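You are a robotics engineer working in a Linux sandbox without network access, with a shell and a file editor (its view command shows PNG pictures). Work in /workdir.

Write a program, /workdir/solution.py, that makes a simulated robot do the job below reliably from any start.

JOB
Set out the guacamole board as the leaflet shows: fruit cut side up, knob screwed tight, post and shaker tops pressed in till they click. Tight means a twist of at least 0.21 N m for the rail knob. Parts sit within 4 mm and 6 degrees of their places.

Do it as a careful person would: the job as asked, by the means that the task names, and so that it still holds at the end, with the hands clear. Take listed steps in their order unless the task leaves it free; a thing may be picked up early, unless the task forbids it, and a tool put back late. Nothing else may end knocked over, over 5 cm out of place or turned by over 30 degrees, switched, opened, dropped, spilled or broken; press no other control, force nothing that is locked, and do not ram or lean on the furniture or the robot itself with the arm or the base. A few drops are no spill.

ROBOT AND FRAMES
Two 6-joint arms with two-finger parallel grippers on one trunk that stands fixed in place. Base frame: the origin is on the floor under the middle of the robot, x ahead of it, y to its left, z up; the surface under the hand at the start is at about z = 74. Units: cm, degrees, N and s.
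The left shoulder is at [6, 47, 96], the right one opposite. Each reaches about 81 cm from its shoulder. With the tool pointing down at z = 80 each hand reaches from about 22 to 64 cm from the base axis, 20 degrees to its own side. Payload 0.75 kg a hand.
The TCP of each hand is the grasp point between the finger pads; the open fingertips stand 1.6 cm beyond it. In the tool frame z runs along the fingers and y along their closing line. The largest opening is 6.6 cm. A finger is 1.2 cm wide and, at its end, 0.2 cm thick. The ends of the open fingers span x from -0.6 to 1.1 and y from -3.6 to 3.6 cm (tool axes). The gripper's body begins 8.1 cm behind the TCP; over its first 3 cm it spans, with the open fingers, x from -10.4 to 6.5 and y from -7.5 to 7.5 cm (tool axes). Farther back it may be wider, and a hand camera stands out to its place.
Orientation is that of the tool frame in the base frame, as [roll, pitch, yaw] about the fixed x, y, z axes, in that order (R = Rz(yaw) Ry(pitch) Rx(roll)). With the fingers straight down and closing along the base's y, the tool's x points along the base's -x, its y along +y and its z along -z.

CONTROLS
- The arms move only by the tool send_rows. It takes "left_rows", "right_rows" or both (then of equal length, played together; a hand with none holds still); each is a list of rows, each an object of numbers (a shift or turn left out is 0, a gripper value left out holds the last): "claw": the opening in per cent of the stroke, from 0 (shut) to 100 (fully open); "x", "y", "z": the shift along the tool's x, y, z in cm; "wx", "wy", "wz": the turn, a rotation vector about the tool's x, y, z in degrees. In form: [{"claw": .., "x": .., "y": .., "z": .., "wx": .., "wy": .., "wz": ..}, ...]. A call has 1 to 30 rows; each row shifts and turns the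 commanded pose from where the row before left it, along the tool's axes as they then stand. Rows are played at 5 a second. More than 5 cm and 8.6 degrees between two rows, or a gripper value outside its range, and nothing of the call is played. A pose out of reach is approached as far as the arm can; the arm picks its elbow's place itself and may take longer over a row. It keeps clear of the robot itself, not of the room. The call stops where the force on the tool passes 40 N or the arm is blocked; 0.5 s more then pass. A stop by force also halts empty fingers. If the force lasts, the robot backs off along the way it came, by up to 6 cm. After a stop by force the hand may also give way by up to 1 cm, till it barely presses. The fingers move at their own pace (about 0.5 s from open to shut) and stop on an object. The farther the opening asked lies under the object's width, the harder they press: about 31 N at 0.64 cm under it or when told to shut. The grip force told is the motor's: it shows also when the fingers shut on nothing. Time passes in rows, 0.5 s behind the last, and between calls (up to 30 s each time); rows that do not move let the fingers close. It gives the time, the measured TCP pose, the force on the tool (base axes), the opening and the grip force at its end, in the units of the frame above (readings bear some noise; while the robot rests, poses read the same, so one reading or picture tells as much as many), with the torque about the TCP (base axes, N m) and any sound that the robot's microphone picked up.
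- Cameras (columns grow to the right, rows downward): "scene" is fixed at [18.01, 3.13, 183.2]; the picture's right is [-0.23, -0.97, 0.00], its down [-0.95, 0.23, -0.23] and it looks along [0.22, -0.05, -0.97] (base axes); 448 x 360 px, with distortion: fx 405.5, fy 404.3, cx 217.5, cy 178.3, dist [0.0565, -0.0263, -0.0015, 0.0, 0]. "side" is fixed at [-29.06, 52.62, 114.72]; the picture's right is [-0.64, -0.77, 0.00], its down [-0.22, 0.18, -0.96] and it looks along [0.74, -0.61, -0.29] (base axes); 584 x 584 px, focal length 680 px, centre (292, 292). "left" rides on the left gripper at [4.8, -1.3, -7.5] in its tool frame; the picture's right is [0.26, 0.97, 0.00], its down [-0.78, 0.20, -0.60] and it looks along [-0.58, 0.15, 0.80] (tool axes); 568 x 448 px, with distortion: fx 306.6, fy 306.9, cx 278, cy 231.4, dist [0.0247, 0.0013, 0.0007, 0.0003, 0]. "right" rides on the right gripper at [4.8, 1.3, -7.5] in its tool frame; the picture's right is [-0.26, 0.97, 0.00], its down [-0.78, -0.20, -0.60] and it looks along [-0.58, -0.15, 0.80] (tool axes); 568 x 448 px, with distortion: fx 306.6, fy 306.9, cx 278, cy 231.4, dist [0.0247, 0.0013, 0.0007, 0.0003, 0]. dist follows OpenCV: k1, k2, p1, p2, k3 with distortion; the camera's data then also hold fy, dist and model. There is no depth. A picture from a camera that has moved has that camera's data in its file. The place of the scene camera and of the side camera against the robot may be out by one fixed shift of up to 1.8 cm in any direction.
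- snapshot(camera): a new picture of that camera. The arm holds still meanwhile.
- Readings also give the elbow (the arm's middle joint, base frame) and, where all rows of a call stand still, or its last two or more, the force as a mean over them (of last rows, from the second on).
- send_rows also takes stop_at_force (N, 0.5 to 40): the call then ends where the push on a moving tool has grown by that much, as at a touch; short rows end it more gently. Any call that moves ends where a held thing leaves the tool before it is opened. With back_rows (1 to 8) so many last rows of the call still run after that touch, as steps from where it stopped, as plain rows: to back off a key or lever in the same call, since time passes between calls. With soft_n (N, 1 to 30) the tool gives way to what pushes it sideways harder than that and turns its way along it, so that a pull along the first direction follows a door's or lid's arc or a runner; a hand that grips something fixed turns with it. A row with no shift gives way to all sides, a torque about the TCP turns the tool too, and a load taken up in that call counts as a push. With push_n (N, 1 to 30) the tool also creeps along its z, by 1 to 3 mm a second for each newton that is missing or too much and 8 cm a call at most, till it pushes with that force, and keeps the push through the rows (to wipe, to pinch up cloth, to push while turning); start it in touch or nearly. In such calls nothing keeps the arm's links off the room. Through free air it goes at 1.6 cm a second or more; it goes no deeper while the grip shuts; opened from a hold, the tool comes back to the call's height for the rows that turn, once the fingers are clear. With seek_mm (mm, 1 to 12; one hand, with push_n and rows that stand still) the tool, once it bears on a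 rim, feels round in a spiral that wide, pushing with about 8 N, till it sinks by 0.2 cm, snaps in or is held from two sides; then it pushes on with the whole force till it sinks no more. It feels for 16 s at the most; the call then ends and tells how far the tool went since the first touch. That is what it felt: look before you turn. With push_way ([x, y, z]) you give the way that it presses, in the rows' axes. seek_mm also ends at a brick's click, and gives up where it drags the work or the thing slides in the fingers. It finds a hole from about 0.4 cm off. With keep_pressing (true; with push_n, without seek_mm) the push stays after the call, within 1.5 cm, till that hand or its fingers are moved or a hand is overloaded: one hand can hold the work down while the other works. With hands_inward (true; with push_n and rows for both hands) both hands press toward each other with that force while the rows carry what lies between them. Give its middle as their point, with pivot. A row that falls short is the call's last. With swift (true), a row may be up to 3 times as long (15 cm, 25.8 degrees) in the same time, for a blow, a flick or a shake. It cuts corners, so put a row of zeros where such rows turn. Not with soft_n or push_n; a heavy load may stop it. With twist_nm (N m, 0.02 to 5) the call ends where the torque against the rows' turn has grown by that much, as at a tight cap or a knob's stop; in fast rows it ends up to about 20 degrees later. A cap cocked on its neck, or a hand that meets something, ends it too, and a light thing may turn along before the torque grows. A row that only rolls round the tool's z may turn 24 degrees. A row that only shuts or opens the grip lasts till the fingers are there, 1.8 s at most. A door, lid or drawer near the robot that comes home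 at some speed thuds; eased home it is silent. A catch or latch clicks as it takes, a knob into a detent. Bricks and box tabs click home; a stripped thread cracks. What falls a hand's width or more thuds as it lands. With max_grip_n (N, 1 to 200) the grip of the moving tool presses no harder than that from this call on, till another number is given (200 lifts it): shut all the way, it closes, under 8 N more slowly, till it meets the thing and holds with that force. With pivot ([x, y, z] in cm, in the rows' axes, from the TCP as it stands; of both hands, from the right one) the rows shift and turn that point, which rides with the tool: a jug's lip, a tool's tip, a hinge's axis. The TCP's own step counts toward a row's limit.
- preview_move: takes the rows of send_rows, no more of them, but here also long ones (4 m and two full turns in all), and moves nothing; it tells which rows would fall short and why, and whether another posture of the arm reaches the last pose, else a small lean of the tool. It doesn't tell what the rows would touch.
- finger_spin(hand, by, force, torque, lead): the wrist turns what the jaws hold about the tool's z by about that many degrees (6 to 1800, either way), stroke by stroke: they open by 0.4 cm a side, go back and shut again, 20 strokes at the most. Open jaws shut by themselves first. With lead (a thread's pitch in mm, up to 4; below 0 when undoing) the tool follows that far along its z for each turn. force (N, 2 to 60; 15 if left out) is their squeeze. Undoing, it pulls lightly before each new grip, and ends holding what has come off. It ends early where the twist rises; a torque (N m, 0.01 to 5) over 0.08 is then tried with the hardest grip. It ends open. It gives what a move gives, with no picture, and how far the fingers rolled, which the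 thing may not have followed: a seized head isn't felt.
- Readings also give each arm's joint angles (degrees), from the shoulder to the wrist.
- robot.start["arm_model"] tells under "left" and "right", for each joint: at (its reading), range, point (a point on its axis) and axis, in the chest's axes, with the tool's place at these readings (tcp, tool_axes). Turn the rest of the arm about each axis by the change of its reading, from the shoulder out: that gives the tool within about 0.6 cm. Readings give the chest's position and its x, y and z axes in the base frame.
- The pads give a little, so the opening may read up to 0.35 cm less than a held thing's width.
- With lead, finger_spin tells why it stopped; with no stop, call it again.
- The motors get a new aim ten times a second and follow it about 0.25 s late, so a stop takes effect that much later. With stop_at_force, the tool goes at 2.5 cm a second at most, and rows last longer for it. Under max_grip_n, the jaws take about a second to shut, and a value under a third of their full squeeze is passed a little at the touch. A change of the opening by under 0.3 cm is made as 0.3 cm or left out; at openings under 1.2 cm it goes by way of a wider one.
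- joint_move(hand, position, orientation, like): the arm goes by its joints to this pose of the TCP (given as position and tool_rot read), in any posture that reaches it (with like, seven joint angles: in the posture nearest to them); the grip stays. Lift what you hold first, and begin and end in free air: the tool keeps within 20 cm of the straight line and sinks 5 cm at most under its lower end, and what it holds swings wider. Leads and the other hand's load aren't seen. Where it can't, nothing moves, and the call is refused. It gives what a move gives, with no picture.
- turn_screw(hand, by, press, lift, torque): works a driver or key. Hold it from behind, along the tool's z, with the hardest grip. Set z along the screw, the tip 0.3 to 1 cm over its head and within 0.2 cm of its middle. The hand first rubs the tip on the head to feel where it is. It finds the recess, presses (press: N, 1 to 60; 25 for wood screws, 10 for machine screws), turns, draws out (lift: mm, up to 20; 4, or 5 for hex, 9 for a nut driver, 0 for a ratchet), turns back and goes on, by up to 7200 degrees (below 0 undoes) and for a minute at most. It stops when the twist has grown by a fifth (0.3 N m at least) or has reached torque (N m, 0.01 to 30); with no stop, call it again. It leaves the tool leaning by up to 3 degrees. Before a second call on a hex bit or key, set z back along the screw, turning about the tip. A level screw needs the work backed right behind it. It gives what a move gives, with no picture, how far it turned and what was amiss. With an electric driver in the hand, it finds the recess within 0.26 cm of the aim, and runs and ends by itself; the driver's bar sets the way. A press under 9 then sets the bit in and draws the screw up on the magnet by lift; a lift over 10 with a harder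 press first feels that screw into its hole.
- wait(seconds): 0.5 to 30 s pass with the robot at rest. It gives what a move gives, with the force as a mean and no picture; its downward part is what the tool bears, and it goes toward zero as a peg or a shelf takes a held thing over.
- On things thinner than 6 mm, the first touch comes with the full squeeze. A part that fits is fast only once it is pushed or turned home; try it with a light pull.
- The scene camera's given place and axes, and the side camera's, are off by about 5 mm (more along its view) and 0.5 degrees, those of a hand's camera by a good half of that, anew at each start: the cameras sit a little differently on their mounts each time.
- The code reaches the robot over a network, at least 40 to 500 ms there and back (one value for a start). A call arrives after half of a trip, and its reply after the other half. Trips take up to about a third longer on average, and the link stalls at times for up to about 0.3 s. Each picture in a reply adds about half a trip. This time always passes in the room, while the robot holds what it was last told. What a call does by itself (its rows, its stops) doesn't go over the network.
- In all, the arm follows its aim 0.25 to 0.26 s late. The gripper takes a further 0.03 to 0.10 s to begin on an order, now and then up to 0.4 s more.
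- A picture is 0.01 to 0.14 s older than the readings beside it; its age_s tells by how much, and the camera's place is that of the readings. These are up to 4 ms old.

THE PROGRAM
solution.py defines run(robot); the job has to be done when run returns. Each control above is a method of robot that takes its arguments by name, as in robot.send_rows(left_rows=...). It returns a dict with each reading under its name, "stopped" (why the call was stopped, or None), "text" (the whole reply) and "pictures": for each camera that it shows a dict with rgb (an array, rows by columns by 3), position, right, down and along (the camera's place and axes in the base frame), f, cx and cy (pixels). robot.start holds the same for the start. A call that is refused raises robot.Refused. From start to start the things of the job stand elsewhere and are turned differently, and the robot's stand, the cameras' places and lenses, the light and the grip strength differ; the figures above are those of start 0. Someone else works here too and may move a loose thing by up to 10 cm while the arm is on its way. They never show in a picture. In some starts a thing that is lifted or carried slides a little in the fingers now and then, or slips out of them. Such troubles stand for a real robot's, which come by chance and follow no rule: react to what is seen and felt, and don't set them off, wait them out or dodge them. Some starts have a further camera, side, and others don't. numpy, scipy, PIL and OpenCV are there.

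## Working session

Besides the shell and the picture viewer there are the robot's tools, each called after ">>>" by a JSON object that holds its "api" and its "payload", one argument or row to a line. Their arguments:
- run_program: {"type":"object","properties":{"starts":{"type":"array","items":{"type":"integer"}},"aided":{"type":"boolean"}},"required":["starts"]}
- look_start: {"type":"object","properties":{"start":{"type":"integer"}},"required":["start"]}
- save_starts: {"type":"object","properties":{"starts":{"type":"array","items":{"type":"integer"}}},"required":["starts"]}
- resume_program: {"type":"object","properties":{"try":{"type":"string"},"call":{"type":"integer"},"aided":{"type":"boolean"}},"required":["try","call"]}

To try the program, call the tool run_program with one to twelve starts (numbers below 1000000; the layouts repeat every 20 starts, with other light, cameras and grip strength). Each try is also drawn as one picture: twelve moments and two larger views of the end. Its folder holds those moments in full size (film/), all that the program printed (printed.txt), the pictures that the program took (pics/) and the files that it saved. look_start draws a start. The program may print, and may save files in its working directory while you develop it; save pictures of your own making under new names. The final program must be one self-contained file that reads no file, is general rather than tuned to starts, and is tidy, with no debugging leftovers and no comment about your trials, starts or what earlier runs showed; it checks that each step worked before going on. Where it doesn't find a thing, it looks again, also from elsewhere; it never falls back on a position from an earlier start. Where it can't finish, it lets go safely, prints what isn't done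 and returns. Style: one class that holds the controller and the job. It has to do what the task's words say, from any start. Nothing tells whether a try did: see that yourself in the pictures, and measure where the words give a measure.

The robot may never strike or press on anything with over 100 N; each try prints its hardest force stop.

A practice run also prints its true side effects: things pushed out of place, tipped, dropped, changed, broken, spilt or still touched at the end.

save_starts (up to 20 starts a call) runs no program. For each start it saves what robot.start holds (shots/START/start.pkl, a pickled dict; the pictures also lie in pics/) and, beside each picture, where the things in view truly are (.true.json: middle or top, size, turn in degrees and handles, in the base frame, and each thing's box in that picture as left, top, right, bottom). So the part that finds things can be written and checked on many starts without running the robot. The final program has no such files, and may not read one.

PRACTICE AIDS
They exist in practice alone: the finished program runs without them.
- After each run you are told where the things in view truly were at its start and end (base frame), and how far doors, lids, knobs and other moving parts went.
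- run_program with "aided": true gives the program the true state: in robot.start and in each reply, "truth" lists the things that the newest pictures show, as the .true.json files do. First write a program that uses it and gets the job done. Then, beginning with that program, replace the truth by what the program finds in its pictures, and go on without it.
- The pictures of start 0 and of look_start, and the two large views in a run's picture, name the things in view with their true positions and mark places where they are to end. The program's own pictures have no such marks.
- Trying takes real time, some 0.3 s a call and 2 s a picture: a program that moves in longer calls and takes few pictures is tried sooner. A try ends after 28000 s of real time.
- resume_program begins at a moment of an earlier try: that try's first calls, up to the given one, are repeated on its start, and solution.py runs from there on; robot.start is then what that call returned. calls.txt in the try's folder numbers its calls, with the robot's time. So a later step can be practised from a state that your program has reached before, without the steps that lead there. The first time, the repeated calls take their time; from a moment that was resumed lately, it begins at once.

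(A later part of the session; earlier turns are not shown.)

```bash
cd /workdir && cat src/c_vis.py src/e_see.py
```

```text
# ---------------------------------------------------------------- pictures

def make_view(picture, camera):
    """A picture without distortion, as lightness and two hues, with its field of edge directions."""
    lens = np.array([[picture['f'], 0, picture['cx']], [0, picture.get('fy', picture['f']), picture['cy']], [0, 0, 1.]])
    rows, columns = picture['rgb'].shape[:2]
    maps = cv2.initUndistortRectifyMap(lens, np.array(picture.get('dist', np.zeros(5)), float), None, lens,
                                       (columns, rows), cv2.CV_32FC1)
    rgb = cv2.remap(cv2.GaussianBlur(np.float32(picture['rgb']), (0, 0), .8), *maps, cv2.INTER_CUBIC,
                    borderMode=cv2.BORDER_REPLICATE)
    mix = np.float32([[1 / 3, 1 / 3, 1 / 3], [1.2, -1.2, 0], [.4, .4, -.8]])
    colour = np.log(np.maximum(rgb, 0) + 12) @ mix.T
    colour[..., 0] -= np.percentile(colour[::8, ::8, 0], 65 if camera in SHOULDER else 50)
    across, down = cv2.Sobel(colour, -1, 1, 0, scale=1 / 8), cv2.Sobel(colour, -1, 0, 1, scale=1 / 8)
    xx, yy, xy = (across**2).sum(2), (down**2).sum(2), (across * down).sum(2)
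    left, _, right = np.linalg.svd(np.array([picture['right'], picture['down'], picture['along']]).T)
    pose = pose_of(picture['position'], left @ right)
    free = (np.minimum(*maps) > 3) & (maps[0] < columns - 4) & (maps[1] < rows - 4)
    return Record(lens=lens, pose=pose, told=pose, colour=colour, free=np.uint8(free), camera=camera,
                  near=camera in SHOULDER,
                  rgb=rgb if __name__ == 'lib' else None,  #DBG
                  field=np.dstack([xx - yy, 2 * xy]) / (xx + yy + .035**2)[..., None])


def likeness(colours, paint):
    """How well colours agree with a paint (0 to 1); hues that are stronger than a strong one count less."""
    if paint is None:
        return np.ones(colours.shape[:-1], np.float32)
    off = (colours - np.float32(paint)) / np.float32((.45, .16, .16))
    stronger = (off * paint > 0) & (np.abs(paint) > (9, .28, .28))
    return np.exp(-.5 * (np.where(stronger, .3 * off, off)**2).sum(-1))


def rays(view, points):
    return (points - view.pose[:3, 3]) @ view.pose[:3, :3] @ view.lens.T


def pixels(view, points):
    ray = rays(view, points)
    return ray[..., :2] / np.maximum(ray[..., 2:], .05)


def sample(image, at, method=cv2.INTER_LINEAR):
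    """An image's values at a list or a table of pixels; zero outside the image."""
    if not at.size:
        return np.zeros(at.shape[:-1] + image.shape[2:], image.dtype)
    table = np.float32(np.clip(at, -9, 9999)).reshape(len(at), -1, 2)
    return cv2.remap(image, table, None, method).reshape(at.shape[:-1] + image.shape[2:])


def trace(view, points, ways):
    """Pixels of edge points, and the edges' normals in the picture."""
    at = pixels(view, points)
    return at, unit(pixels(view, points + .01 * ways) - at) @ np.array([[0, 1], [-1, 0]])


def doubled(normals):
    return np.float32(np.c_[normals[:, 0]**2 - normals[:, 1]**2, 2 * normals.prod(1)])


def blot(mask, view, points, margin=3):
    """Takes the convex hull of points out of a mask."""
    if rays(view, points)[:, 2].max() > 1:
        hull = cv2.convexHull(np.int32(np.round(np.clip(pixels(view, points), -20000, 20000))))
        cv2.fillConvexPoly(mask, hull, 0)
        cv2.polylines(mask, [hull], True, 0, 2 * margin)


def swept(view, image, points, shifts):
    """An image's values at points for each of many shifts: shift, point, channel."""
    ray = np.float32(rays(view, points)).T
    step = np.float32(shifts @ view.pose[:3, :3] @ view.lens.T).T[..., None]
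    depth = np.maximum(ray[2] + step[2], 1)
    return cv2.remap(image, (ray[0] + step[0]) / depth, (ray[1] + step[1]) / depth, cv2.INTER_NEAREST)


def sweep(view, field, points, ways, shifts):
    """How well edges match the picture's, on average over their points, for each of many shifts."""
    if not len(points):
        return np.zeros(len(shifts))
    wanted = doubled(trace(view, points, ways)[1]).ravel() / len(points)
    return swept(view, field, points, shifts).reshape(len(shifts), -1) @ wanted


def grid(*axes):
    return np.stack(np.meshgrid(*axes, indexing='ij'), -1).reshape(-1, len(axes))


def span(half, step):
    count = int(round(half / step))
    return np.arange(-count, count + 1) * step


def nearest_edges(view, at, normals, window):
    """The offset of the likeliest edge along each normal, and how distinct that edge is (0 to 1)."""
    steps = np.arange(-window - 1, window + 1.01, .5)
    across = at[:, None] + steps[:, None] * normals[:, None]
    colours = sample(view.colour, across, cv2.INTER_CUBIC)
    slope = norm(colours[:, 2:] - colours[:, :-2], axis=2)
    aligned = (unit(sample(view.field, across[:, 2:-2])) * doubled(normals)[:, None]).sum(2)
    aligned = np.clip((aligned - .35) / .4, 0, 1)
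    steps, before, here, after = steps[2:-2], slope[:, :-2], slope[:, 1:-1], slope[:, 2:]
    merit = (here >= before) * (here > after) * aligned * here / (here + .08) * np.exp(-.8 * (steps / window)**2)
    best = np.arange(len(at)), merit.argmax(1)
    before, here, after, found = before[best], here[best], after[best], merit[best] > 0
    offsets = steps[best[1]] + .25 * (before - after) / np.minimum(before - 2 * here + after, -1e-9)
    return np.where(found, offsets, 0), found * aligned[best] * here**2 / (here**2 + .03**2)


def fit(edges_of, pose, sights, slack, centre, windows=(6, 4, 3, 2, 2)):
    """Moves a pose till its edges lie on those in the pictures.

    sights are (view, mask) pairs, and slack is the expected error of the pose as a twist about centre.
    """
    change, prior = np.zeros(6), np.diag(1 / np.square(slack))
    for window in windows:
        now, parts, total = twist(change, centre) @ pose, [], 0
        for view, mask in sights:
            points, ways = edges_of(now, view.pose[:3, 3])
            at, normals = trace(view, points, ways)
            seen = sample(mask, at, cv2.INTER_NEAREST) > 0
            total += len(seen)
            points, at, normals = points[seen], at[seen], normals[seen]
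            pull = np.c_[normals, -(normals * at).sum(1)] @ view.lens @ view.pose[:3, :3].T / rays(view, points)[:, 2:]
            parts.append(np.c_[pull, np.radians(np.cross(points - centre - change[:3], pull)),
                               np.transpose(nearest_edges(view, at, normals, window))])
        table = np.vstack(parts)
        slopes, offsets, distinct, step = table[:, :6], table[:, 6], table[:, 7], np.zeros(6)
        for scale in (.8, .6, .45, .45, .45):
            weighted = slopes.T * distinct / (1 + ((offsets - slopes @ step) / (scale * window + .4))**2)**2
            step = np.linalg.solve(weighted @ slopes + prior, weighted @ offsets - prior @ change)
        change += step
    support = (distinct * np.exp(-((offsets - slopes @ step) / 1.6)**4)).sum()
    return Record(pose=twist(change, centre) @ pose, change=change, firmness=weighted @ slopes, support=support,
                  quality=support / (len(table) + 2), seen=len(table) * len(sights) / (total + 1))


    # ------------------------------------------------------------ finding the parts

    def known(self, *but):
        return [thing for thing in self.things if thing.pose is not None and thing not in but]

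    @staticmethod
    def lose(thing):
        thing.lost_at, thing.pose = thing.pose[:3, 3], None

    def bodies(self, *but):
        """Shape and pose of all that stands on the table."""
        return [(BOARD, self.board())] + [(thing.shape, thing.pose) for thing in self.known(*but)]

    def ground(self, place):
        """The height of the board, tray or table under a place."""
        for shape, pose in self.bodies():
            if shape in (BOARD, TRAY) and (abs(carry(inv(pose), place)[:2]) < shape.corners[:, :2].max(0)).all():
                return TABLE + (THICKNESS if shape is BOARD else TRAY_FLOOR)
        return TABLE

    def unhidden(self, thing, points, eye):
        """Which points of a thing no other thing hides from the eye."""
        shown = np.ones(len(points), bool)
        if len(points):
            beams = points[:, None] + unit(eye - points)[:, None] * np.geomspace(.15, 16, 22)[:, None]
            for shape, pose in self.bodies(thing):
                local = carry(inv(pose), beams)
                inside = ((local > shape.corners.min(0)) & (local < shape.corners.max(0))).all(2)
                if shape is not TRAY and inside.any():
                    inside[inside] = distance(shape, local[inside]) < 0
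                    shown &= ~inside.any(1)
        return shown

    def edges(self, thing, pose, eye):
        points, ways = outline(thing.shape, pose, eye)
        shown = self.unhidden(thing, points, eye)
        return points[shown], ways[shown]

    def measure(self, thing, views, pose, slack, windows=(6, 4, 3, 2, 2)):
        """Fits a thing's model to pictures from a rough pose; its merit tells how well edges and colour agree."""
        found = fit(lambda now, eye: self.edges(thing, now, eye), pose, [(view, view.free) for view in views],
                    slack, middle_of(thing.shape, pose), windows)
        core, likes = carry(found.pose, thing.shape.core), [.5]
        for view in views:
            at = pixels(view, core[self.unhidden(thing, core, view.pose[:3, 3])])
            at = at[sample(view.free, at, cv2.INTER_NEAREST) > 0]
            likes.extend(likeness(sample(view.colour, at), thing.paint))
        found.like = np.mean(likes)  #DBG
        found.merit = found.quality * min(1, np.mean(likes) / .4) * found.support / (found.support + 4)
        return found

    def candidates(self, thing, views, tiles, poses, count=3):
        """The best matches of a thing, standing in one of the poses, round some places on the table."""
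        shape, ranked = thing.shape, []
        shifts = grid(*[span(3, .3) if thing.paint else span(6, .4)] * 2, [0])
        likes = [likeness(view.colour, thing.paint) * view.free for view in views]
        fields = [cv2.GaussianBlur(view.field * view.free[..., None], (0, 0), 2 if view.near else .7) for view in views]
        for tile in tiles:
            tile = np.r_[tile[:2], TABLE if shape in (TRAY, LEAFLET) else self.ground(tile)]
            sights, colour, weight = [], 0, .2
            for view, like, field in zip(views, likes, fields):
                core = carry(poses[0], shape.core) + tile
                if rays(view, tile)[2] > 4 and (not view.near or norm(view.pose[:3, 3] - tile) < 50):
                    share = swept(view, view.free, core, shifts).mean(1)
                    if share.any():
                        sights.append((view, field))
                        colour, weight = colour + swept(view, like, core, shifts).mean(1), weight + share
            colour = np.minimum(1, colour / weight / .5) * self.vacant(thing, tile + shifts)
            for pose in poses if colour.max() > .45 else ():
                pose, score = shifted(pose, tile), 0
                for view, field in sights:
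                    points, ways = outline(shape, pose, view.pose[:3, 3])
                    some = slice(None, None, 1 + len(points) // 70)
                    score = score + sweep(view, field, points[some], ways[some], shifts)
                score = score / (weight + .8) * colour
                ranked.append((score.max(), shifted(pose, shifts[score.argmax()])))
        best = []
        for _, pose in sorted(ranked, key=lambda entry: -entry[0]):
            if len(best) < count and all(norm(difference(pose, other) / (1, 1, 1, 25, 25, 25)) > 1 for other in best):
                best.append(pose)
        return best

    def vacant(self, thing, places):
        """Which places no other known thing of the same kind or size takes up."""
        free = np.ones(len(places), bool)
        for sighting in thing.bad_sightings[-3:]:
            free &= norm(places[:, :2] - sighting[:2], axis=1) > 1.2
        for other in self.known(thing):
            if other.shape is thing.shape or (thing.paint and other.paint and other.shape is not MORTAR):
                apart = norm(places[:, :2] - middle_of(other.shape, other.pose)[:2], axis=1)
                free &= apart > .5 * (thing.shape.radius + other.shape.radius)
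        return free

    def search(self, thing, views, around=None, reach=15):
        """Looks for a thing in pictures, all over the table or around a place. True if it is found."""
        step = 5.4 if thing.paint else 11
        if around is None:
            tiles = grid(span(28, step), span(55, step), [0]) + self.board()[:3, 3]
        else:
            tiles = grid(span(reach, step), span(reach, step), [0]) + around
        found = []
        for fallen in (False, True):
            for pose in self.candidates(thing, views, tiles, stances(thing.shape, fallen), 6 if fallen else 3):
                close = [view for view in views if not view.near or norm(view.pose[:3, 3] - pose[:3, 3]) < 50]
                tilt = .3 if thing.paint is None else 8 if fallen else 3
                found.append(self.measure(thing, close, pose, [.4, .4, .25, tilt, tilt, 8]))
                found[-1].merit -= .05 * fallen
            found.sort(key=lambda entry: -entry.merit)
            if found and found[0].merit > .5:
                break
        self.last = found  #DBG
        note('search', thing.name, [(round(float(f.merit), 2), round(float(f.like), 2)) for f in found[:3]], found and found[0].pose[:3, 3])  #DBG
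        if not found or found[0].merit < .35:
            return False
        thing.pose = levelled(found[0].pose)
        return True

    def refind(self, thing, views):
        """Measures a thing anew in close pictures, upright unless it clearly leans. True if it is still about there."""
        shifts, scores = grid(span(1.5, .15), span(1.5, .15), span(.4, .4)), 0
        for view in views:
            points, ways = self.edges(thing, thing.pose, view.pose[:3, 3])
            field = cv2.GaussianBlur(view.field * view.free[..., None], (0, 0), 3)
            scores = scores + sweep(view, field, points, ways, shifts)
        found = []
        for shift, (pose, tilt) in product((np.zeros(3), shifts[np.argmax(scores)]),
                                           ((levelled(thing.pose), .3), (thing.pose, 5)) if views else ()):
            found.append(self.measure(thing, views, shifted(pose, shift), [.4, .4, .15, tilt, tilt, 4],
                                      (12, 9, 6, 4, 3, 2, 2)))
            if tilt < 1:
                found[-1].pose = levelled(found[-1].pose)
            found[-1].merit = (found[-1].quality * found[-1].support / (found[-1].support + 4) - .01 * tilt
                               - norm((found[-1].pose - thing.pose)[:3, 3] * (.03, .03, .1)))
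        best = max(found, key=lambda entry: entry.merit, default=Record(merit=0))
        if found: note('  refind', thing.name, np.array([f.merit for f in found]), difference(best.pose, thing.pose))  #DBG
        if best.merit > .36:
            thing.pose = best.pose
            trace_things(self, views[-1])  #DBG
        return best.merit > .36

    def park(self, arm):
        goal = tool_pose((12, 22 * arm.sign, 98), -50 * arm.sign)
        if norm(difference(goal, self.tool(arm))[:3]) > 5:
            self.travel(arm, goal, STROKE)

    def view_from(self, arm, place, yaw, lean):
        """A picture with the hand at a place, leaning more where the reach asks for it."""
        for extra in range(0, 40, 5):
            if self.leeway(arm, tool_pose(place, yaw, lean + extra)) > 5:
                self.travel(arm, tool_pose(place, yaw, lean + extra), STROKE)
                return [self.look(arm)]
        return []

    def look_round(self, thing, place, elevation, away, count):
        """Pictures of a place from about that elevation, from sides where a hand has room and the sight is free."""
        arm = min(self.arms, key=lambda arm: norm(place - SHOULDER[arm.side]))
        tools = np.array([tool_pose((0, 0, 0), yaw, 53 - elevation + extra)
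                          for yaw in range(0, 360, 10) for extra in (-8, 0, 8, 16, 24, 32)])
        tools[:, :3, 3] = place - tools[:, :3, :3] @ carry(arm.mount, away * unit(np.array([0, -.15, 1])))
        eyes = (tools @ arm.mount)[:, :3, 3]
        sides, leeway = unit(eyes - place), self.leeway(arm, tools)
        room = -self.intrusion(self.relief(), tools, hand_points(STROKE))[:, -1]
        costs = (np.exp(-leeway.clip(0) / 5) + 4 * abs(np.arcsin(sides[:, 2]) - np.radians(elevation))
                 + abs(joints_of(arm.side, tools) - joints_of(arm.side, self.tool(arm))).max(1) / 150
                 + NEVER * ((leeway < 1) | (room < 1.3)))
        around = place + np.c_[circle(2, count=6), [.3] * 6]
        for k in np.flatnonzero(costs < NEVER):
            costs[k] -= 3 * self.unhidden(thing, around, eyes[k]).mean()
        views = []
        self.park(self.arms[arm is self.left])
        while len(views) < count and costs.min() < NEVER / 2:
            best = costs.argmin()
            self.travel(arm, tools[best], STROKE)
            views.append(self.look(arm))
            costs += 3 * np.exp(-(norm(sides - sides[best], axis=1) / .6)**2)
        return views

    def find_feet(self, mortar):
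        """Finds how the mortar is turned; its feet only show from low down."""
        def feet(pose, eye):
            points, ways = self.edges(mortar, pose, eye)
            low = carry(inv(pose), points)[:, 2] < 1.2
            return points[low], ways[low]

        views, yaws, scores = self.look_round(mortar, carry(mortar.pose, UP), 20, 21, 2), np.arange(-60, 60, 2), 0
        for view in views:
            if self.refind(mortar, [view]):
                field, eye = cv2.GaussianBlur(view.field * view.free[..., None], (0, 0), 1.2), view.pose[:3, 3]
                upright = mortar.pose @ level((0, 0, 0), -yaw_of(mortar.pose))
                edges = [feet(upright @ level((0, 0, 0), yaw), eye) for yaw in yaws]
                scores = scores + np.array([(sweep(view, field, *e, np.zeros((1, 3)))[0] - .1) * len(e[0]) for e in edges])
                mortar.pose = upright @ level((0, 0, 0), yaws[scores.argmax()])
                note('feet', yaws[scores.argmax()], scores[::3].round())  #DBG
                trace_things(self, view)  #DBG
        if np.isscalar(scores):
            self.lose(mortar)

    def scene_view(self):
        picture = self.robot.snapshot(camera='scene')['pictures']['scene']
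        view = make_view(picture, 'scene')
        if self.scene_pose is not None:
            view.pose = self.scene_pose
        trace_view(self, view, picture, None)  #DBG
        return view

    def overview(self, shift=(0, 0, 0), turn=0):
        """Pictures of the whole table from both hands, from their viewpoints shifted and turned."""
        views = []
        for arm in self.arms[::-1]:
            self.park(self.arms[arm is self.left])
            for *place, yaw, lean in VIEWPOINTS:
                place = carry(self.board(), np.add(place, shift) * (1, arm.sign, 1))
                views += self.view_from(arm, place, (yaw + turn) * arm.sign, lean)
        self.park(self.left)
        for view in views:
            if view.anchored:
                view.pose = self.board() @ inv(view.board) @ view.pose
            else:
                view.pose = self.modelled(view.arm, view.read, self.errors) @ view.arm.mount
        return views

    def hunt(self, thing):
        """Looks again for a thing, from ever more sides: round its last place, then all over. True if it is found."""
        if thing.lost_at is not None:
            place = np.r_[thing.lost_at[:2], self.ground(thing.lost_at) + 2]
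            views = self.look_round(thing, place, 55, 30, 3)
            for arm in self.arms:
                self.park(arm)
            if self.search(thing, views + [self.scene_view()], place, 16):
                return True
        for shift, turn in (((5, 0, -2), 25), ((2, 6, 0), -25)):
            if self.search(thing, self.overview(shift, turn) + [self.scene_view()]):
                return True
            thing.bad_sightings.clear()
        return False

    def survey(self):
        """Finds the board, gauges both arms against it, and finds the parts."""
        for arm in self.arms:
            self.find_mount(arm, make_view(self.robot.start['pictures'][arm.side], arm.side))
            self.rest(arm)
            self.park(arm)
        scene = self.scene_view()
        board = self.find_board(scene)
        self.errors[:3] = *board[:2, 3], yaw_of(board)
        views = self.overview() + [scene]
        self.scene_pose = scene.pose = self.board() @ inv(board) @ scene.pose
        for thing in self.things:
            self.search(thing, views)
        scene.entry.update(pose=scene.pose, board=self.board()); trace_things(self, scene)  #DBG
        self.rail_home = self.rail.pose
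```

```bash
cd /workdir && cat src/f_plan.py src/g_hand.py src/h_job.py
```

```text
    # ------------------------------------------------------------ planning a carry

    def relief(self, *but):
        """A map of how high things reach, with one layer for each margin around them."""
        heights, patches = np.full((700, 500), TABLE, np.float32), []
        for shape, pose in self.bodies(*but):
            for rings in (carry(pose, p.rings) for p in shape.pieces):
                for low, high in zip(rings, rings[1:]):
                    cuts = np.linspace(low, high, 2 + int(norm(high[0] - low[0]) / 1.5))
                    patches += [(pair[:, 2].max(), shape, pair) for pair in map(np.vstack, zip(cuts, cuts[1:]))]
        for top, shape, points in sorted(patches, key=lambda patch: patch[0]):
            hull = cv2.convexHull(np.int32(np.round((points[:, :2] - MAP_CORNER) / CELL)))
            cv2.fillConvexPoly(heights, hull, TABLE + TRAY_FLOOR if shape is TRAY else top)
            if shape is TRAY:
                cv2.polylines(heights, [hull], True, top, 3)
        discs = [cv2.getStructuringElement(cv2.MORPH_ELLIPSE, (2 * round(m / CELL) - 1,) * 2) for m in MARGINS]
        return np.dstack([cv2.dilate(heights, disc) for disc in discs])

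    @staticmethod
    def intrusion(relief, poses, points):
        """How deep some points, carried by each of many poses, reach into each layer of the relief."""
        placed = np.float32(points @ poses[:, :3, :3].swapaxes(1, 2) + poses[:, None, :3, 3])
        return (sample(relief, (placed[..., :2] - np.float32(MAP_CORNER)) / CELL) - placed[..., 2:]).max(1)

    @staticmethod
    def opening(width):
        return min(STROKE, width + 1.4)

    def grasp_costs(self, arm, thing, pose, relief):
        """How awkward each hold of a part is, from each of the sides that look alike."""
        grasps, widths, costs = grasps_of(thing.shape)
        tools = pose @ grasps
        lifted = tools + 7 * np.outer((0, 0, 1, 0), (0, 0, 0, 1))
        leeway = np.minimum(self.leeway(arm, tools), self.leeway(arm, lifted) + 4)
        costs = costs + 1.5 * np.exp(-leeway.clip(0) / 7) + joints_of(arm.side, tools)[..., 3::2]**2 @ (8e-5, 3e-5)
        costs += 3 * (1 + tools[..., 2, 2])
        for tool in thing.bad_grips:
            costs += 6 * np.exp(-np.square((tools - tool) / (.5, .5, .5, 3)).sum((-2, -1)))
        costs[(leeway < 1) | (abs(tools[..., 2, 1]) > .35) | (tools[..., 2, 2] > -.3)] = NEVER
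        for width in set(widths.ravel()):
            some = (widths == width) & (costs < NEVER)
            if some.any():
                depths = self.intrusion(relief, tools[some], hand_points(self.opening(width)))
                costs[some] += np.clip(2 * depths, 0, 1) @ MARGIN_COSTS + NEVER * (depths[:, 0] > .8)
        return costs

    def stopovers(self, thing, relief):
        """Poses in which a thing may be set down for a new grip: on the board's flat parts, and where the rail lay."""
        spots = [carry(self.board(), (x, y, 0)) for x, y in FLAT_SPOTS if thing.shape.radius < 3]
        spots += [carry(self.rail_home, (0, y, 0)) for y in span(10, 5)]
        poses = []
        for spot in spots:
            spot[2] = self.ground(spot)
            options = stances(thing.shape)[::2 if thing.shape.period > 90 else 1]
            if tilt_of(thing.pose) > 45 and thing.shape.height > 1.5 * thing.shape.radius:
                options += stances(thing.shape, True)[:18:2]
            options = np.array([shifted(pose, spot) for pose in options])
            poses += list(options[self.intrusion(relief, options, thing.shape.corners)[:, 2] < .2])
        return poses

    def plan(self, thing):
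        """The first leg of the best way to bring a thing to its place, with as many new grips as that takes."""
        relief, poses, costs = self.relief(thing), [thing.pose, self.board() @ thing.place], []
        for more in ([], self.stopovers(thing, relief)):
            poses += more
            costs += [[self.grasp_costs(arm, thing, pose, relief) for arm in self.arms]
                      for pose in poses[len(costs):]]
            best = np.min(costs, -1)                     # pose, arm, hold
            best[1] *= 1.5
            legs = best[:, None] + best[None] + LEG_COST
            steps = legs.min((2, 3))
            onward = np.where(np.arange(len(poses)) == 1, 0, NEVER)
            for _ in range(4):
                onward = np.minimum(onward, (steps + onward).min(1))
            if onward[0] < 2 * LEG_COST:
                break
        note('plan', thing.name, onward[0], len(poses))  #DBG
        if onward[0] >= NEVER:
            return None
        to = (steps[0] + onward)[1:].argmin() + 1
        side, hold = np.unravel_index(legs[0, to].argmin(), best.shape[1:])
        grasps, widths, _ = grasps_of(thing.shape)
        grasp, last = (grasps[hold, costs[k][side][hold].argmin()] for k in (0, to))
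        return Record(arm=self.arms[side], grasp=grasp, width=widths[hold, 0], final=to == 1,
                      costs=(best[0, side, hold], best[to, side, hold]),  #DBG
                      target=inv(self.board()) @ poses[to] @ last @ inv(grasp))

    # ------------------------------------------------------------ picking and placing

    def swing(self, arm, start, goal, pace):
        """Poses from start to goal along which the joints turn evenly, while a held thing stays as level as it can."""
        first, last = joints_of(arm.side, start), joints_of(arm.side, goal)
        rough = [chain(arm.side, joints)[0] for joints in np.linspace(first, last, 5)]
        turns = np.r_[(last - first) / 1.5, [4 * norm(difference(*pair)[3:]) for pair in zip(rough, rough[1:])]]
        count = int(max(norm(goal[:3, 3] - start[:3, 3]) / pace, abs(turns).max() / 8)) + 2
        speeds = np.minimum(1, np.minimum(np.arange(count) + 1, np.arange(count)[::-1] + 1) / 2)
        shares, paths = (np.cumsum(speeds) / speeds.sum())[:, None], []
        for righting, timing in product((1, .5, 0) if arm.held else (0,), (1, 2.5, .4)):
            path = []
            for share, joints in zip(shares, first + (last - first) * shares**np.r_[1, 1, 1, [timing] * 3]):
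                pose = chain(arm.side, joints)[0]
                up = pose[:3, :3] @ unit((1 - share) * start[2, :3] + share * goal[2, :3])
                turn = righting * np.degrees(np.arccos(min(up[2], 1))) * unit(np.cross(up, UP))
                path.append(twist(np.r_[0, 0, 0, turn], carry(pose, -HAND * UP)) @ pose)
            paths.append(np.array(path))
            if self.leeway(arm, paths[-1]).min() > min(2, self.leeway(arm, start), self.leeway(arm, goal)) - 3:
                break
        return paths[-1]

    def travel(self, arm, goal, width=None):
        """Takes the hand up, over all that stands in the way, and down to the goal."""
        start, points, pace = self.tool(arm), hand_points(self.width(arm) if width is None else STROKE), 4.5
        if arm.held:
            points, pace = np.vstack([points, carry(arm.grip, arm.held.shape.points)]), 3
        path = self.swing(arm, start, goal, pace)
        poses = np.array([start] + self.line(start, *path, pace=1.5))
        clear = (poses[:, 2, 3] + self.intrusion(self.relief(arm.held), poses, points)[:, -1]).max() + 1.3
        path[:, 2, 3] = np.maximum(np.linspace(start[2, 3], goal[2, 3], len(path)), clear)
        rise = self.line(start, shifted(start, (clear - start[2, 3]) * UP), pace=pace) if clear > start[2, 3] else []
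        fall = self.line(path[-1], goal, pace=pace) if clear > goal[2, 3] else []
        note(' travel', arm.side, goal[:3, 3], 'clear', clear, 'rows', len(rise), len(path), len(fall), 'leeway', self.leeway(arm, path).min())  #DBG
        if arm.held: note('   tilt on the way', max(tilt_of(p @ arm.grip) for p in path))  #DBG
        if not self.follow(arm, rise + list(path) + fall, width):
            raise InterruptedError('the arm was stopped on its way')

    def jaws(self, arm, width, **options):
        self.send(arm, [arm.command], [width], **options)

    def pick(self, thing, leg):
        """Grips a thing as planned, checking its place on the way down."""
        arm, planned = leg.arm, thing.pose
        self.park(self.arms[arm is self.left])
        self.travel(arm, shifted(planned @ leg.grasp, 4.5 * UP), self.opening(leg.width))
        for above in (True, False):
            if not self.refind(thing, [self.look(arm)]):
                raise InterruptedError(f'the {thing.name} is not seen where it was')
            if norm(difference(thing.pose, planned) / (1, 1, 1, 15, 15, 15)) > 1.2:
                raise InterruptedError(f'the {thing.name} stands otherwise than planned')
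            goal = thing.pose @ leg.grasp
            note('  pick miss', difference(goal, self.tool(arm)))  #DBG
            if above:
                self.move(arm, shifted(goal, 3 * UP), goal, pace=2)
            elif norm(difference(goal, self.tool(arm))[:3]) > .15:
                self.move(arm, self.steer(arm, FINGERTIP, carry(goal, FINGERTIP) - carry(self.tool(arm), FINGERTIP)))
        self.jaws(arm, 0, max_grip_n=HOLDS[thing.shape][0])
        note('  closed', self.width(arm), self.reading[arm.side + '_grip_force'], difference(goal, self.tool(arm)))  #DBG
        if not -.8 < self.width(arm) - leg.width < .6:
            self.jaws(arm, self.opening(leg.width))
            raise InterruptedError(f'the fingers missed the {thing.name}')
        arm.held, arm.grip, arm.pinch = thing, inv(self.tool(arm)) @ thing.pose, leg.width
        arm.grip[1, 3] -= (arm.grip @ leg.grasp)[1, 3]

    def let_go(self, arm):
        thing, arm.held = arm.held, None
        self.jaws(arm, self.opening(arm.pinch) - .3)
        self.move(arm, shifted(self.tool(arm), 4.5 * UP), pace=2)

    def line_up(self, arm, target, entry, within):
        """Brings the held thing over a target (in the board's frame), looking till it is there."""
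        thing = arm.held
        above = shifted(self.board() @ target, (max(entry, .6) + .9) * UP) @ inv(arm.grip)
        if norm(difference(above, self.tool(arm))[:2]) > 2:
            self.travel(arm, above)
        for _ in range(4):
            self.look(arm)
            goal = shifted(self.board() @ target, (entry + .7) * UP)
            miss = difference(goal, thing.pose)
            miss[5] *= thing.shape.period > 0
            note('  line up', miss)  #DBG
            if abs(miss[:3]).max() > .5 or norm(miss[3:]) > 2:
                self.move(arm, twist(miss, thing.pose[:3, 3]) @ self.tool(arm), pace=1)
            if abs(miss[:3]).max() < .9 and norm(miss[3:]) < 4:
                break
        self.settle(arm, arm.grip[:3, 3], goal[:3, 3] - .7 * UP, within)

    def feel_in(self, arm):
        down = -self.tool(arm)[2, :3]
        self.call('send_rows', **{arm.side + '_rows': [{'x': 0}] * 2}, push_n=9, seek_mm=4, push_way=down.tolist())
        self.rest(arm)
        self.check_hold(arm)
        self.doubt[:3, :3] += np.diag([.05, .05, .1])**2

    def press_home(self, arm):
        """Presses the held thing down ever harder till a click is heard."""
        for force in (0, 24, 30, 34):
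            if force:
                self.press(arm, force)
            arm.held.clicked = self.sounds.rfind('snap') > self.sounds.rfind('pop')
            if arm.held.clicked:
                return
        arm.held.bad_grips.append(self.tool(arm))

    def seat(self, arm, target):
        """One try at getting the held thing into its place; if that fails, it is lifted off again."""
        thing = arm.held
        self.line_up(arm, target, thing.entry, .08)
        foot, floor = arm.grip[:3, 3], (self.board() @ target)[:3, 3]
        self.lower(arm, foot, floor[2] + max(thing.entry - .7, -.25))
        note('  entered', difference(inv(self.board()) @ thing.pose, target))  #DBG
        if thing.pose[2, 3] > floor[2] + max(thing.entry - .35, .25) and thing.shape not in (CUP, LIME, AVOCADO):
            self.feel_in(arm)
        elif thing.pose[2, 3] < floor[2] + max(thing.entry - .25, .6):
            if thing.pose[2, 3] > floor[2] + 1:
                self.move(arm, shifted(self.tool(arm), floor + .3 * UP - thing.pose[:3, 3]), pace=1)
            self.lower(arm, foot, floor[2] - .25)
        note('  down', difference(inv(self.board()) @ thing.pose, target))  #DBG
        self.look(arm)
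        note('  seen', difference(inv(self.board()) @ thing.pose, target)); note_truth(self, thing)  #DBG
        if self.sits(thing, .4, min(.45, max(.3, .6 * thing.entry)), 8):
            return True
        self.move(arm, shifted(self.tool(arm), (floor[2] + thing.entry + 1.2 - thing.pose[2, 3]) * UP), pace=1)
        return False

    def set_down(self, arm, target):
        self.line_up(arm, target, 0, .3)
        self.lower(arm, arm.grip[:3, 3], (self.board() @ target)[2, 3] - .25)
        self.let_go(arm)

    # ------------------------------------------------------------ the job

    def sits(self, thing, aside=.35, above=.35, degrees=5):
        """Whether a thing is known to be in its place, within some limits."""
        if thing.pose is None:
            return False
        pose = inv(self.board() @ thing.place) @ thing.pose
        turn = abs(wrap(yaw_of(pose), thing.shape.period)) if thing.shape.period else 0
        return norm(pose[:2, 3]) < aside and pose[2, 3] < above and max(tilt_of(pose), turn) < degrees

    def inspect(self, thing):
        """Measures a thing from two sides; if it is gone, it counts as lost."""
        if not self.refind(thing, self.look_round(thing, middle_of(thing.shape, thing.pose), 45, 20, 2)):
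            thing.bad_sightings.append(thing.pose[:3, 3])
            self.lose(thing)

    def carry_leg(self, thing, leg):
        """Takes a thing to its place or to a stopover, and sees how it has come to stand."""
        arm, origin, seated, self.sounds = leg.arm, inv(self.board()) @ thing.pose, self.sits(thing), ''
        try:
            self.pick(thing, leg)
            if not leg.final:
                self.set_down(arm, leg.target)
            elif seated or any(self.seat(arm, leg.target) for _ in range(4)):
                if thing.shape in (POST, TOP):
                    self.press_home(arm)
                self.let_go(arm)
            else:
                raise InterruptedError(f'the {thing.name} did not go in')
            seen = self.refind(thing, [self.look(arm)])
            note('  SET', thing.name, leg.final, seen, difference(inv(self.board()) @ thing.pose, leg.target)); note_truth(self, thing)  #DBG
            if seen and (self.sits(thing) or not leg.final):
                return
        except InterruptedError as trouble:
            note('TROUBLE', trouble)  #DBG
            thing.bad_grips.append(self.board() @ (leg.target if arm.held else origin) @ leg.grasp)
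            self.move(arm, shifted(self.tool(arm), 3 * UP), pace=2)
            if arm.held:
                self.set_down(arm, origin)
        if thing.pose is not None:
            self.inspect(thing)

    def bring(self, thing):
        """Brings a thing to its place, with new grips and new looks as needed. True once it is seen to sit there."""
        for _ in range(9):
            if self.sits(thing) and (thing.clicked or thing.shape not in (POST, TOP)):
                return True
            if thing.pose is None and not self.hunt(thing):
                return False
            if thing.shape is MORTAR:
                self.find_feet(thing)
            if thing.pose is not None:
                note_truth(self, thing); note('   believed', (inv(self.board()) @ thing.pose)[:3, 3], yaw_of(inv(self.board()) @ thing.pose), tilt_of(thing.pose))  #DBG
                leg = self.plan(thing)
                if leg is None:
                    return False
                note('LEG', thing.name, leg.arm.side, leg.final, 'lean', np.degrees(np.arcsin(-leg.grasp[2, 0])), np.array(leg.costs))  #DBG
                self.carry_leg(thing, leg)
        return False

    def stroke_for(self, knob):
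        """The arm and the tool poses (in the knob's frame) of the longest easy clockwise turn about the knob."""
        grasps, relief, strokes = grasps_of(KNOB)[0], self.relief(knob, self.post), []
        for arm in self.arms:
            costs = self.grasp_costs(arm, knob, knob.pose, relief)
            worst = costs
            for count in range(1, 13):
                worst = np.maximum(worst, np.roll(costs, count, 1))
                hold, side = np.unravel_index(worst.argmin(), worst.shape)
                strokes.append((worst.min() + 30 / count, arm, grasps[hold, side], 10 * count))
        return min(strokes, key=lambda stroke: stroke[0])[1:]

    def screw(self, knob):
        """Turns the knob down stroke by stroke with a light grip, then tightens it with a firm one."""
        def turned(angle):
            return self.board() @ level((RAIL_X, 0, height), -angle) @ grasp

        height = knob.place[2, 3]
        knob.pose = self.board() @ knob.place
        arm, grasp, sweep_angle = self.stroke_for(knob)
        note('STROKE', arm.side, sweep_angle, 'lean', np.degrees(np.arcsin(-grasp[2, 0])))  #DBG
        self.park(self.arms[arm is self.left])
        self.travel(arm, shifted(turned(0), 3 * UP), 5)
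        self.move(arm, turned(0), pace=1.5)
        angles = np.linspace(0, sweep_angle, int(sweep_angle / 7.5) + 2)
        for count in range(30):
            if count % 2 == 0:
                view = self.look(arm)
                found = self.measure(knob, [view], knob.pose, [.1, .1, .3, 1, 1, 1], (9, 6, 4, 3, 2, 2))
                knob.pose = found.pose
                height = np.clip(knob.pose[2, 3] - TABLE - THICKNESS, 3.42, 4.3)
                note('  knob', found.quality, (inv(self.board()) @ knob.pose)[:3, 3]); note_truth(self, knob); trace_things(self, view)  #DBG
            self.jaws(arm, 0, max_grip_n=10)
            note('   grip at', difference(turned(0), self.tool(arm)), self.width(arm), self.reading[arm.side + '_torque'])  #DBG
            if self.width(arm) < 2:
                return False
            free = self.follow(arm, [shifted(turned(angle), -.4 * UP) for angle in angles[1:]], twist_nm=.15)
            now = -yaw_of(self.tool(arm) @ inv(turned(0)))
            note('   turned', now, difference(turned(now), self.tool(arm)), self.width(arm), self.reading[arm.side + '_torque'], self.reading[arm.side + '_contact_force'])  #DBG
            self.jaws(arm, 5)
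            self.follow(arm, [turned(angle) for angle in angles[angles < max(now - 1, 1)][::-1]])
            if not free and height < 3.6:
                break
        for _ in range(2):
            self.jaws(arm, 0, max_grip_n=200)
            free = self.follow(arm, [shifted(turned(angle), -.4 * UP) for angle in np.arange(1, 30) * 1.5], twist_nm=.35)
            now = -yaw_of(self.tool(arm) @ inv(turned(0)))
            note('   tight', now, difference(turned(now), self.tool(arm)), self.width(arm), self.reading[arm.side + '_torque'], self.reading[arm.side + '_contact_force'])  #DBG
            self.jaws(arm, 5)
            self.move(arm, turned(0))
            self.look(arm); note_truth(self, knob)  #DBG
        arm.pinch = 4
        self.let_go(arm)
        self.inspect(self.rail)
        note('  RAIL', difference(inv(self.board()) @ self.rail.pose, self.rail.place)); note_truth(self, self.rail); note_truth(self, knob)  #DBG
        return True

    def work(self):
        for thing in self.steps:
            if not thing.done:
                checkpoint(self, thing.name)  #DBG
                thing.done = self.bring(thing)
                if thing is self.knob and thing.done:
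                    thing.done = False  #DBG
                    checkpoint(self, 'screw')  #DBG
                    thing.done = self.screw(thing)
                note('DONE', thing.name, thing.done)  #DBG
                if not thing.done and thing in self.steps[:3]:
                    return


def run(robot):
    Job(robot).run()
```

```bash
cd /workdir && cat src/dev.py build.py exp_a.py lg.py sv.py ed.py py; cat cal/d1.py; ls cal runs | head -150
```

```text
# ======== development only
import pickle as _pk, time as _tm, traceback as _tb, os as _os
_LOG = Record(out=None, calls=0, time=0., moves=[], views=[], t0=_tm.time(), truth=None)
np.set_printoptions(suppress=True, precision=2, linewidth=220)


def note(*a):
    s = ' '.join(f'{x:.2f}' if isinstance(x, (float, np.floating)) else str(x) for x in a)
    print(f'[{_LOG.calls} {_LOG.time:.0f}s]', s, file=_LOG.out, flush=True)


def trace_move(arm, aim, run, err, weight, miss, last):
    _LOG.moves.append(dict(call=_LOG.calls, side=arm.side, aim=aim, run=run, err=err, weight=weight, miss=miss, last=last, heading=arm.heading.copy(), held=arm.held.name if arm.held else None))


def _things(job):
    return [{k: (v.copy() if isinstance(v, np.ndarray) else v) for k, v in vars(t).items() if not isinstance(v, Record)} for t in job.things]


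def trace_view(job, view, picture, arm):
    if _LOG.out is None: return
    p = {k: v for k, v in picture.items() if k != 'rgb'}
    p['png'] = cv2.imencode('.jpg', picture['rgb'], [cv2.IMWRITE_JPEG_QUALITY, 97, cv2.IMWRITE_JPEG_SAMPLING_FACTOR, cv2.IMWRITE_JPEG_SAMPLING_FACTOR_444])[1]
    view.entry = dict(call=_LOG.calls, side=arm.side if arm else 'scene', picture=p, pose=view.pose, board=job.board(), errors=job.errors.copy(),
                      width=job.width(arm) if arm else None, mount=arm.mount if arm else None, read=arm.read if arm else None, anchored=getattr(view, 'anchored', None),
                      things=_things(job), truth=_LOG.truth, held=arm.held.name if arm and arm.held else None)
    _LOG.views.append(view.entry)


def trace_things(job, view):
    if hasattr(view, 'entry'): view.entry['things'] = _things(job)


class _Proxy:
    def __init__(s, robot):
        s.r, s.start, s.Refused = robot, robot.start, robot.Refused

    def __getattr__(s, name):
        def f(**kw):
            r = getattr(s.r, name)(**kw)
            _LOG.calls += 1
            _LOG.time = r.get('time', _LOG.time)
            _LOG.truth = r.get('truth', _LOG.truth)
            extra = {k: v for k, v in r.items() if not k.startswith(('left_', 'right_', 'chest', 'left joints', 'right joints')) and k not in ('text', 'truth', 'pictures', 'time', 'taken', 'stopped', 'stops so far')}
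            if extra: note('   EXTRA', name, extra, *[(r[s + '_torque'], r[s + '_contact_force']) for s in ('left', 'right') if s + '_rows' in kw])
            return r
        return f


def run(robot):
    _LOG.out = open('out.txt', 'w')
    _LOG.truth = robot.start.get('truth')
    try:
        _main(_Proxy(robot))
    except Exception:
        note(_tb.format_exc()); print('CRASH', _tb.format_exc()[-300:])
    finally:
        note('real', _tm.time() - _LOG.t0, 'cpu', _tm.process_time(), 'MB', __import__('resource').getrusage(0).ru_maxrss // 1024)
        _pk.dump(dict(moves=_LOG.moves, views=_LOG.views), open('log.pkl', 'wb'))


def checkpoint(job, label):
    r = job.call('wait', seconds=.5)
    plain = lambda o: {k: v for k, v in vars(o).items() if isinstance(v, (np.ndarray, float, int, str, bool, type(None)))}
    _pk.dump(dict(job=plain(job), things=[plain(t) for t in job.things], arms=[plain(a) for a in job.arms], calls=_LOG.calls,
                  held=[a.held and job.things.index(a.held) for a in job.arms]), open(_key(r), 'wb'))
    note('CHECKPOINT', label)


def _key(r):
    return '/workdir/states/%.1f_%.0f_%.0f.pkl' % (r['time'], r['left_position'][0], r['right_position'][0])


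def restore(robot):
    job = Job.__new__(Job)
    if robot.start['time'] < 1:
        job.__init__(robot); job.survey(); return job
    now = robot.start; robot.start = _pk.load(open('/workdir/shots/0/start.pkl', 'rb')); job.__init__(robot); job.reading = now
    d = _pk.load(open(_key(now), 'rb')); _LOG.calls = d['calls']
    for o, v in zip([job] + job.things + job.arms, [d['job']] + d['things'] + d['arms']): vars(o).update(v)
    for a, h in zip(job.arms, d['held']): a.held = h and job.things[h]
    return job


def _main(robot):
    restore(robot).work()


def note_truth(job, thing):
    T = _LOG.truth or []
    b = [t for t in T if t['name'] == 'guacamole board']
    C = [t for t in T if thing.name in t['name'] and (thing.name != 'rail' or t['name'] == 'cup rail')]
    if b and C:
        B = level((*b[0]['centre'][:2], 76.35), np.clip(yaw_of(job.board()), b[0]['yaw'] + 89.5, b[0]['yaw'] + 90.5))
        t = min(C, key=lambda t: norm(np.array(t['centre']) - thing.pose[:3, 3]))
        note('  TRUTH', t['name'], carry(inv(B), t['centre']), 'foot', t['foot_top_z'][0] - 76.35, 'yaw', t['yaw'] - b[0]['yaw'], 'tilt', t['tilt'], 'board', b[0]['centre'], b[0]['yaw'])
#!/usr/bin/env python3
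import sys,glob
src=''.join(open(f).read() for f in sorted(glob.glob('/workdir/src/?_*.py')))
dev=src+open('/workdir/src/dev.py').read()
open('/workdir/lib.py','w').write(dev)
if 'final' in sys.argv:
    out=''.join(l for l in src.splitlines(True) if not l.rstrip().endswith('#DBG'))
else:
    out=dev+''.join('\n\n'+open(f).read() for f in sys.argv[1:] if f!='lib')
compile(out,'solution.py','exec')
if 'lib' not in sys.argv: open('/workdir/solution.py','w').write(out)
def _main(robot):
    j=restore(robot); k=int(_os.getcwd().split('start')[-1])
    j.steps=j.steps[:3] if k<20 else j.steps[7:13]
    if k>=20: j.steps=[Record(done=True)]*3+j.steps
    j.work()
#!/usr/bin/env python3
# lg.py runglob step regex [maxlines] : log lines of a step
import sys,glob,re
for d in sorted(glob.glob('/workdir/runs/'+sys.argv[1]),key=lambda d:(d.split('_')[0],int(re.findall(r'start(\d+)',d)[0]))):
    on=sys.argv[2]=='.'; out=[]
    for l in open(d+'/out.txt'):
        if 'CHECKPOINT' in l: on=re.search(sys.argv[2],l.split('CHECKPOINT')[1]) is not None
        if on and re.search(sys.argv[3],l):
            l=re.sub(r' \d+s\]',']',l.strip(),count=1); l=re.sub(r'(?<![\d])0\.(?=\d)','.',re.sub(' +',' ',l)).replace('[ ','[')
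            l=re.sub(r"; the commanded pose is now the measured one|the (left|right) tool went since the |EXTRA send_rows |array|it sank and bears again, or is |stopped in | \((left|right) hand\)| board \[.*",'',l)
            out.append(l[:170])
    if out: print('==',d.split('/')[-1]); print('\n'.join(out[:int(sys.argv[4]) if len(sys.argv)>4 else 99]))
# ./py sv.py cols scale run:call[r][z] ...   (views with believed models overlaid; z = zoom centre)
from dv import *
cols=int(sys.argv[1]); sc0=float(sys.argv[2]); ims=[]
for c in sys.argv[3:]:
    if ':' in c: run,c=c.split(':'); L=load(run.replace('.','_start'))
    raw='r' in c; zoom='z' in c; c=int(c.rstrip('rz')); sc=sc0*(2 if zoom else 1)
    e=min(L['views'],key=lambda e:abs(e['call']-c)); v=view_of(e); im=base(v,sc,.55)
    if not raw:
        j=offline(None,e['board'])
        for t,d in zip(j.things,e['things']): t.pose=d['pose']
        for t in j.known():
            if t.shape in (TRAY,LEAFLET): continue
            p,_=outline(t.shape,t.pose,v.pose[:3,3]); p=p[j.unhidden(t,p,v.pose[:3,3])]; uv=pixels(v,p); dots(im,uv[sample(v.free,uv,0)>0],sc)
        uv=pixels(v,outline(BOARD,e['board'],v.pose[:3,3])[0]); dots(im,uv[sample(j.mask_for(v),uv,0)>0],sc,(255,0,255))
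    if zoom: H,W=im.shape[:2]; im=im[H//10:H//10+H//2,W//4:W//4+W//2]
    ims.append(label(im,f"{run}:{e['call']} {e['side']} {e['held']}",v.pose[2,1]>0))
tile(ims,cols)
def sub(p,*pairs):
    p='/workdir/src/'+p; s=open(p).read()
    for a,b in zip(pairs[::2],pairs[1::2]):
        if isinstance(a,tuple):
            i=s.index(a[0]); j=s.index(a[1],i+1) if a[1] else len(s); s=s[:i]+b+s[j:]
        else:
            assert s.count(a)==1,(p,a,s.count(a)); s=s.replace(a,b)
    open(p,'w').write(s)
#!/bin/sh
cd /workdir; rm -f tmp/a.png; PYTHONPATH=/workdir:$PYTHONPATH exec python "$@"
from dv import *
import time,os
lib._LOG.out=open(os.devnull,'w')
R={}
for k in map(int,sys.argv[1:]):
    V,T,B=layout(k); j=offline(V,B); tops=pickle.load(open('cal/tops.pkl','rb'))[k]
    T=T+[dict(name='shaker top',centre=[*p[:2,3],75.5],yaw=0,tilt=0) for p in tops]
    for th in j.things:
        t0=time.time(); ok=j.search(th,V); dt=time.time()-t0
        C=[t for t in T if th.name in t['name'] and (th.name!='rail' or t['name']=='cup rail')]
        if not j.last: print(k,th.name,'NONE'); continue
        f=j.last[0]; c=middle_of(th.shape,f.pose); e=np.zeros(3); dy=dtl=0
        if C:
            t=min(C,key=lambda t:norm(c-t['centre'])); e=c-t['centre']; dtl=tilt_of(f.pose)-t['tilt']
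            if th.shape.period and t['tilt']<20: dy=wrap(yaw_of(f.pose)-t['yaw']-(-90 if th.name=='avocado' else 90),th.shape.period)
        else: e[2]=f.pose[2,3]-74
        false=max([g.merit for g in j.last if C and min(norm(middle_of(th.shape,g.pose)-t['centre']) for t in C)>1.2]+[0])
        R.setdefault(th.name,[]).append([f.merit,f.like,false,norm(e[:2]),e[2],abs(dy),abs(dtl),dt])
        if not ok or norm(e)>.7 or abs(dy)>5 or abs(dtl)>5: print(k,th.name,ok,'merit',round(f.merit,2),round(f.like,2),e,round(dy),round(dtl))
    pickle.dump(([t.pose for t in j.things],B,survey(k)[13]['errors']),open(f'cal/lay{k}.pkl','wb'))
for n,X in R.items(): X=np.array(X); print(f'{n:13}','min',X.min(0)[:2],'med',np.median(X,0)[[0,1,3,4,7]],'max',X.max(0)[2:7])
cal:
b1.pkl
b1.py
b2.pkl
b2.py
col.pkl
d1.py
d1.sh
d2.py
f1.pkl
f1.py
j1.py
j2.py
j3.py
k1.py
l1.py
lay0.pkl
lay1.pkl
lay10.pkl
lay11.pkl
lay12.pkl
lay13.pkl
lay14.pkl
lay15.pkl
lay16.pkl
lay17.pkl
lay18.pkl
lay19.pkl
lay2.pkl
lay3.pkl
lay4.pkl
lay5.pkl
lay6.pkl
lay7.pkl
lay8.pkl
lay9.pkl
m1.py
m2.py
m3.py
p1.py
s1.py
s2.py
s3.py
s4.py
tops.pkl
vis.py

runs:
002_start3
003_start0
004_start0
004_start20
004_start40
004_start60
005_start2
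006_start0
006_start1
006_start2
006_start3
007_start0
008_start0
009_start0
010_start0
011_start10
011_start11
011_start4
011_start5
011_start6
011_start7
011_start8
011_start9
012_start12
012_start13
012_start14
012_start15
012_start16
012_start17
012_start18
012_start19
013_start0
014_start0
014_start1
014_start10
014_start2
014_start5
014_start7
015_start0
015_start1
015_start2
015_start3
015_start4
015_start5
016_start0
016_start1
016_start2
016_start3
016_start4
017_start0
017_start1
017_start10
017_start2
017_start20
017_start21
017_start22
017_start25
017_start5
017_start7
```

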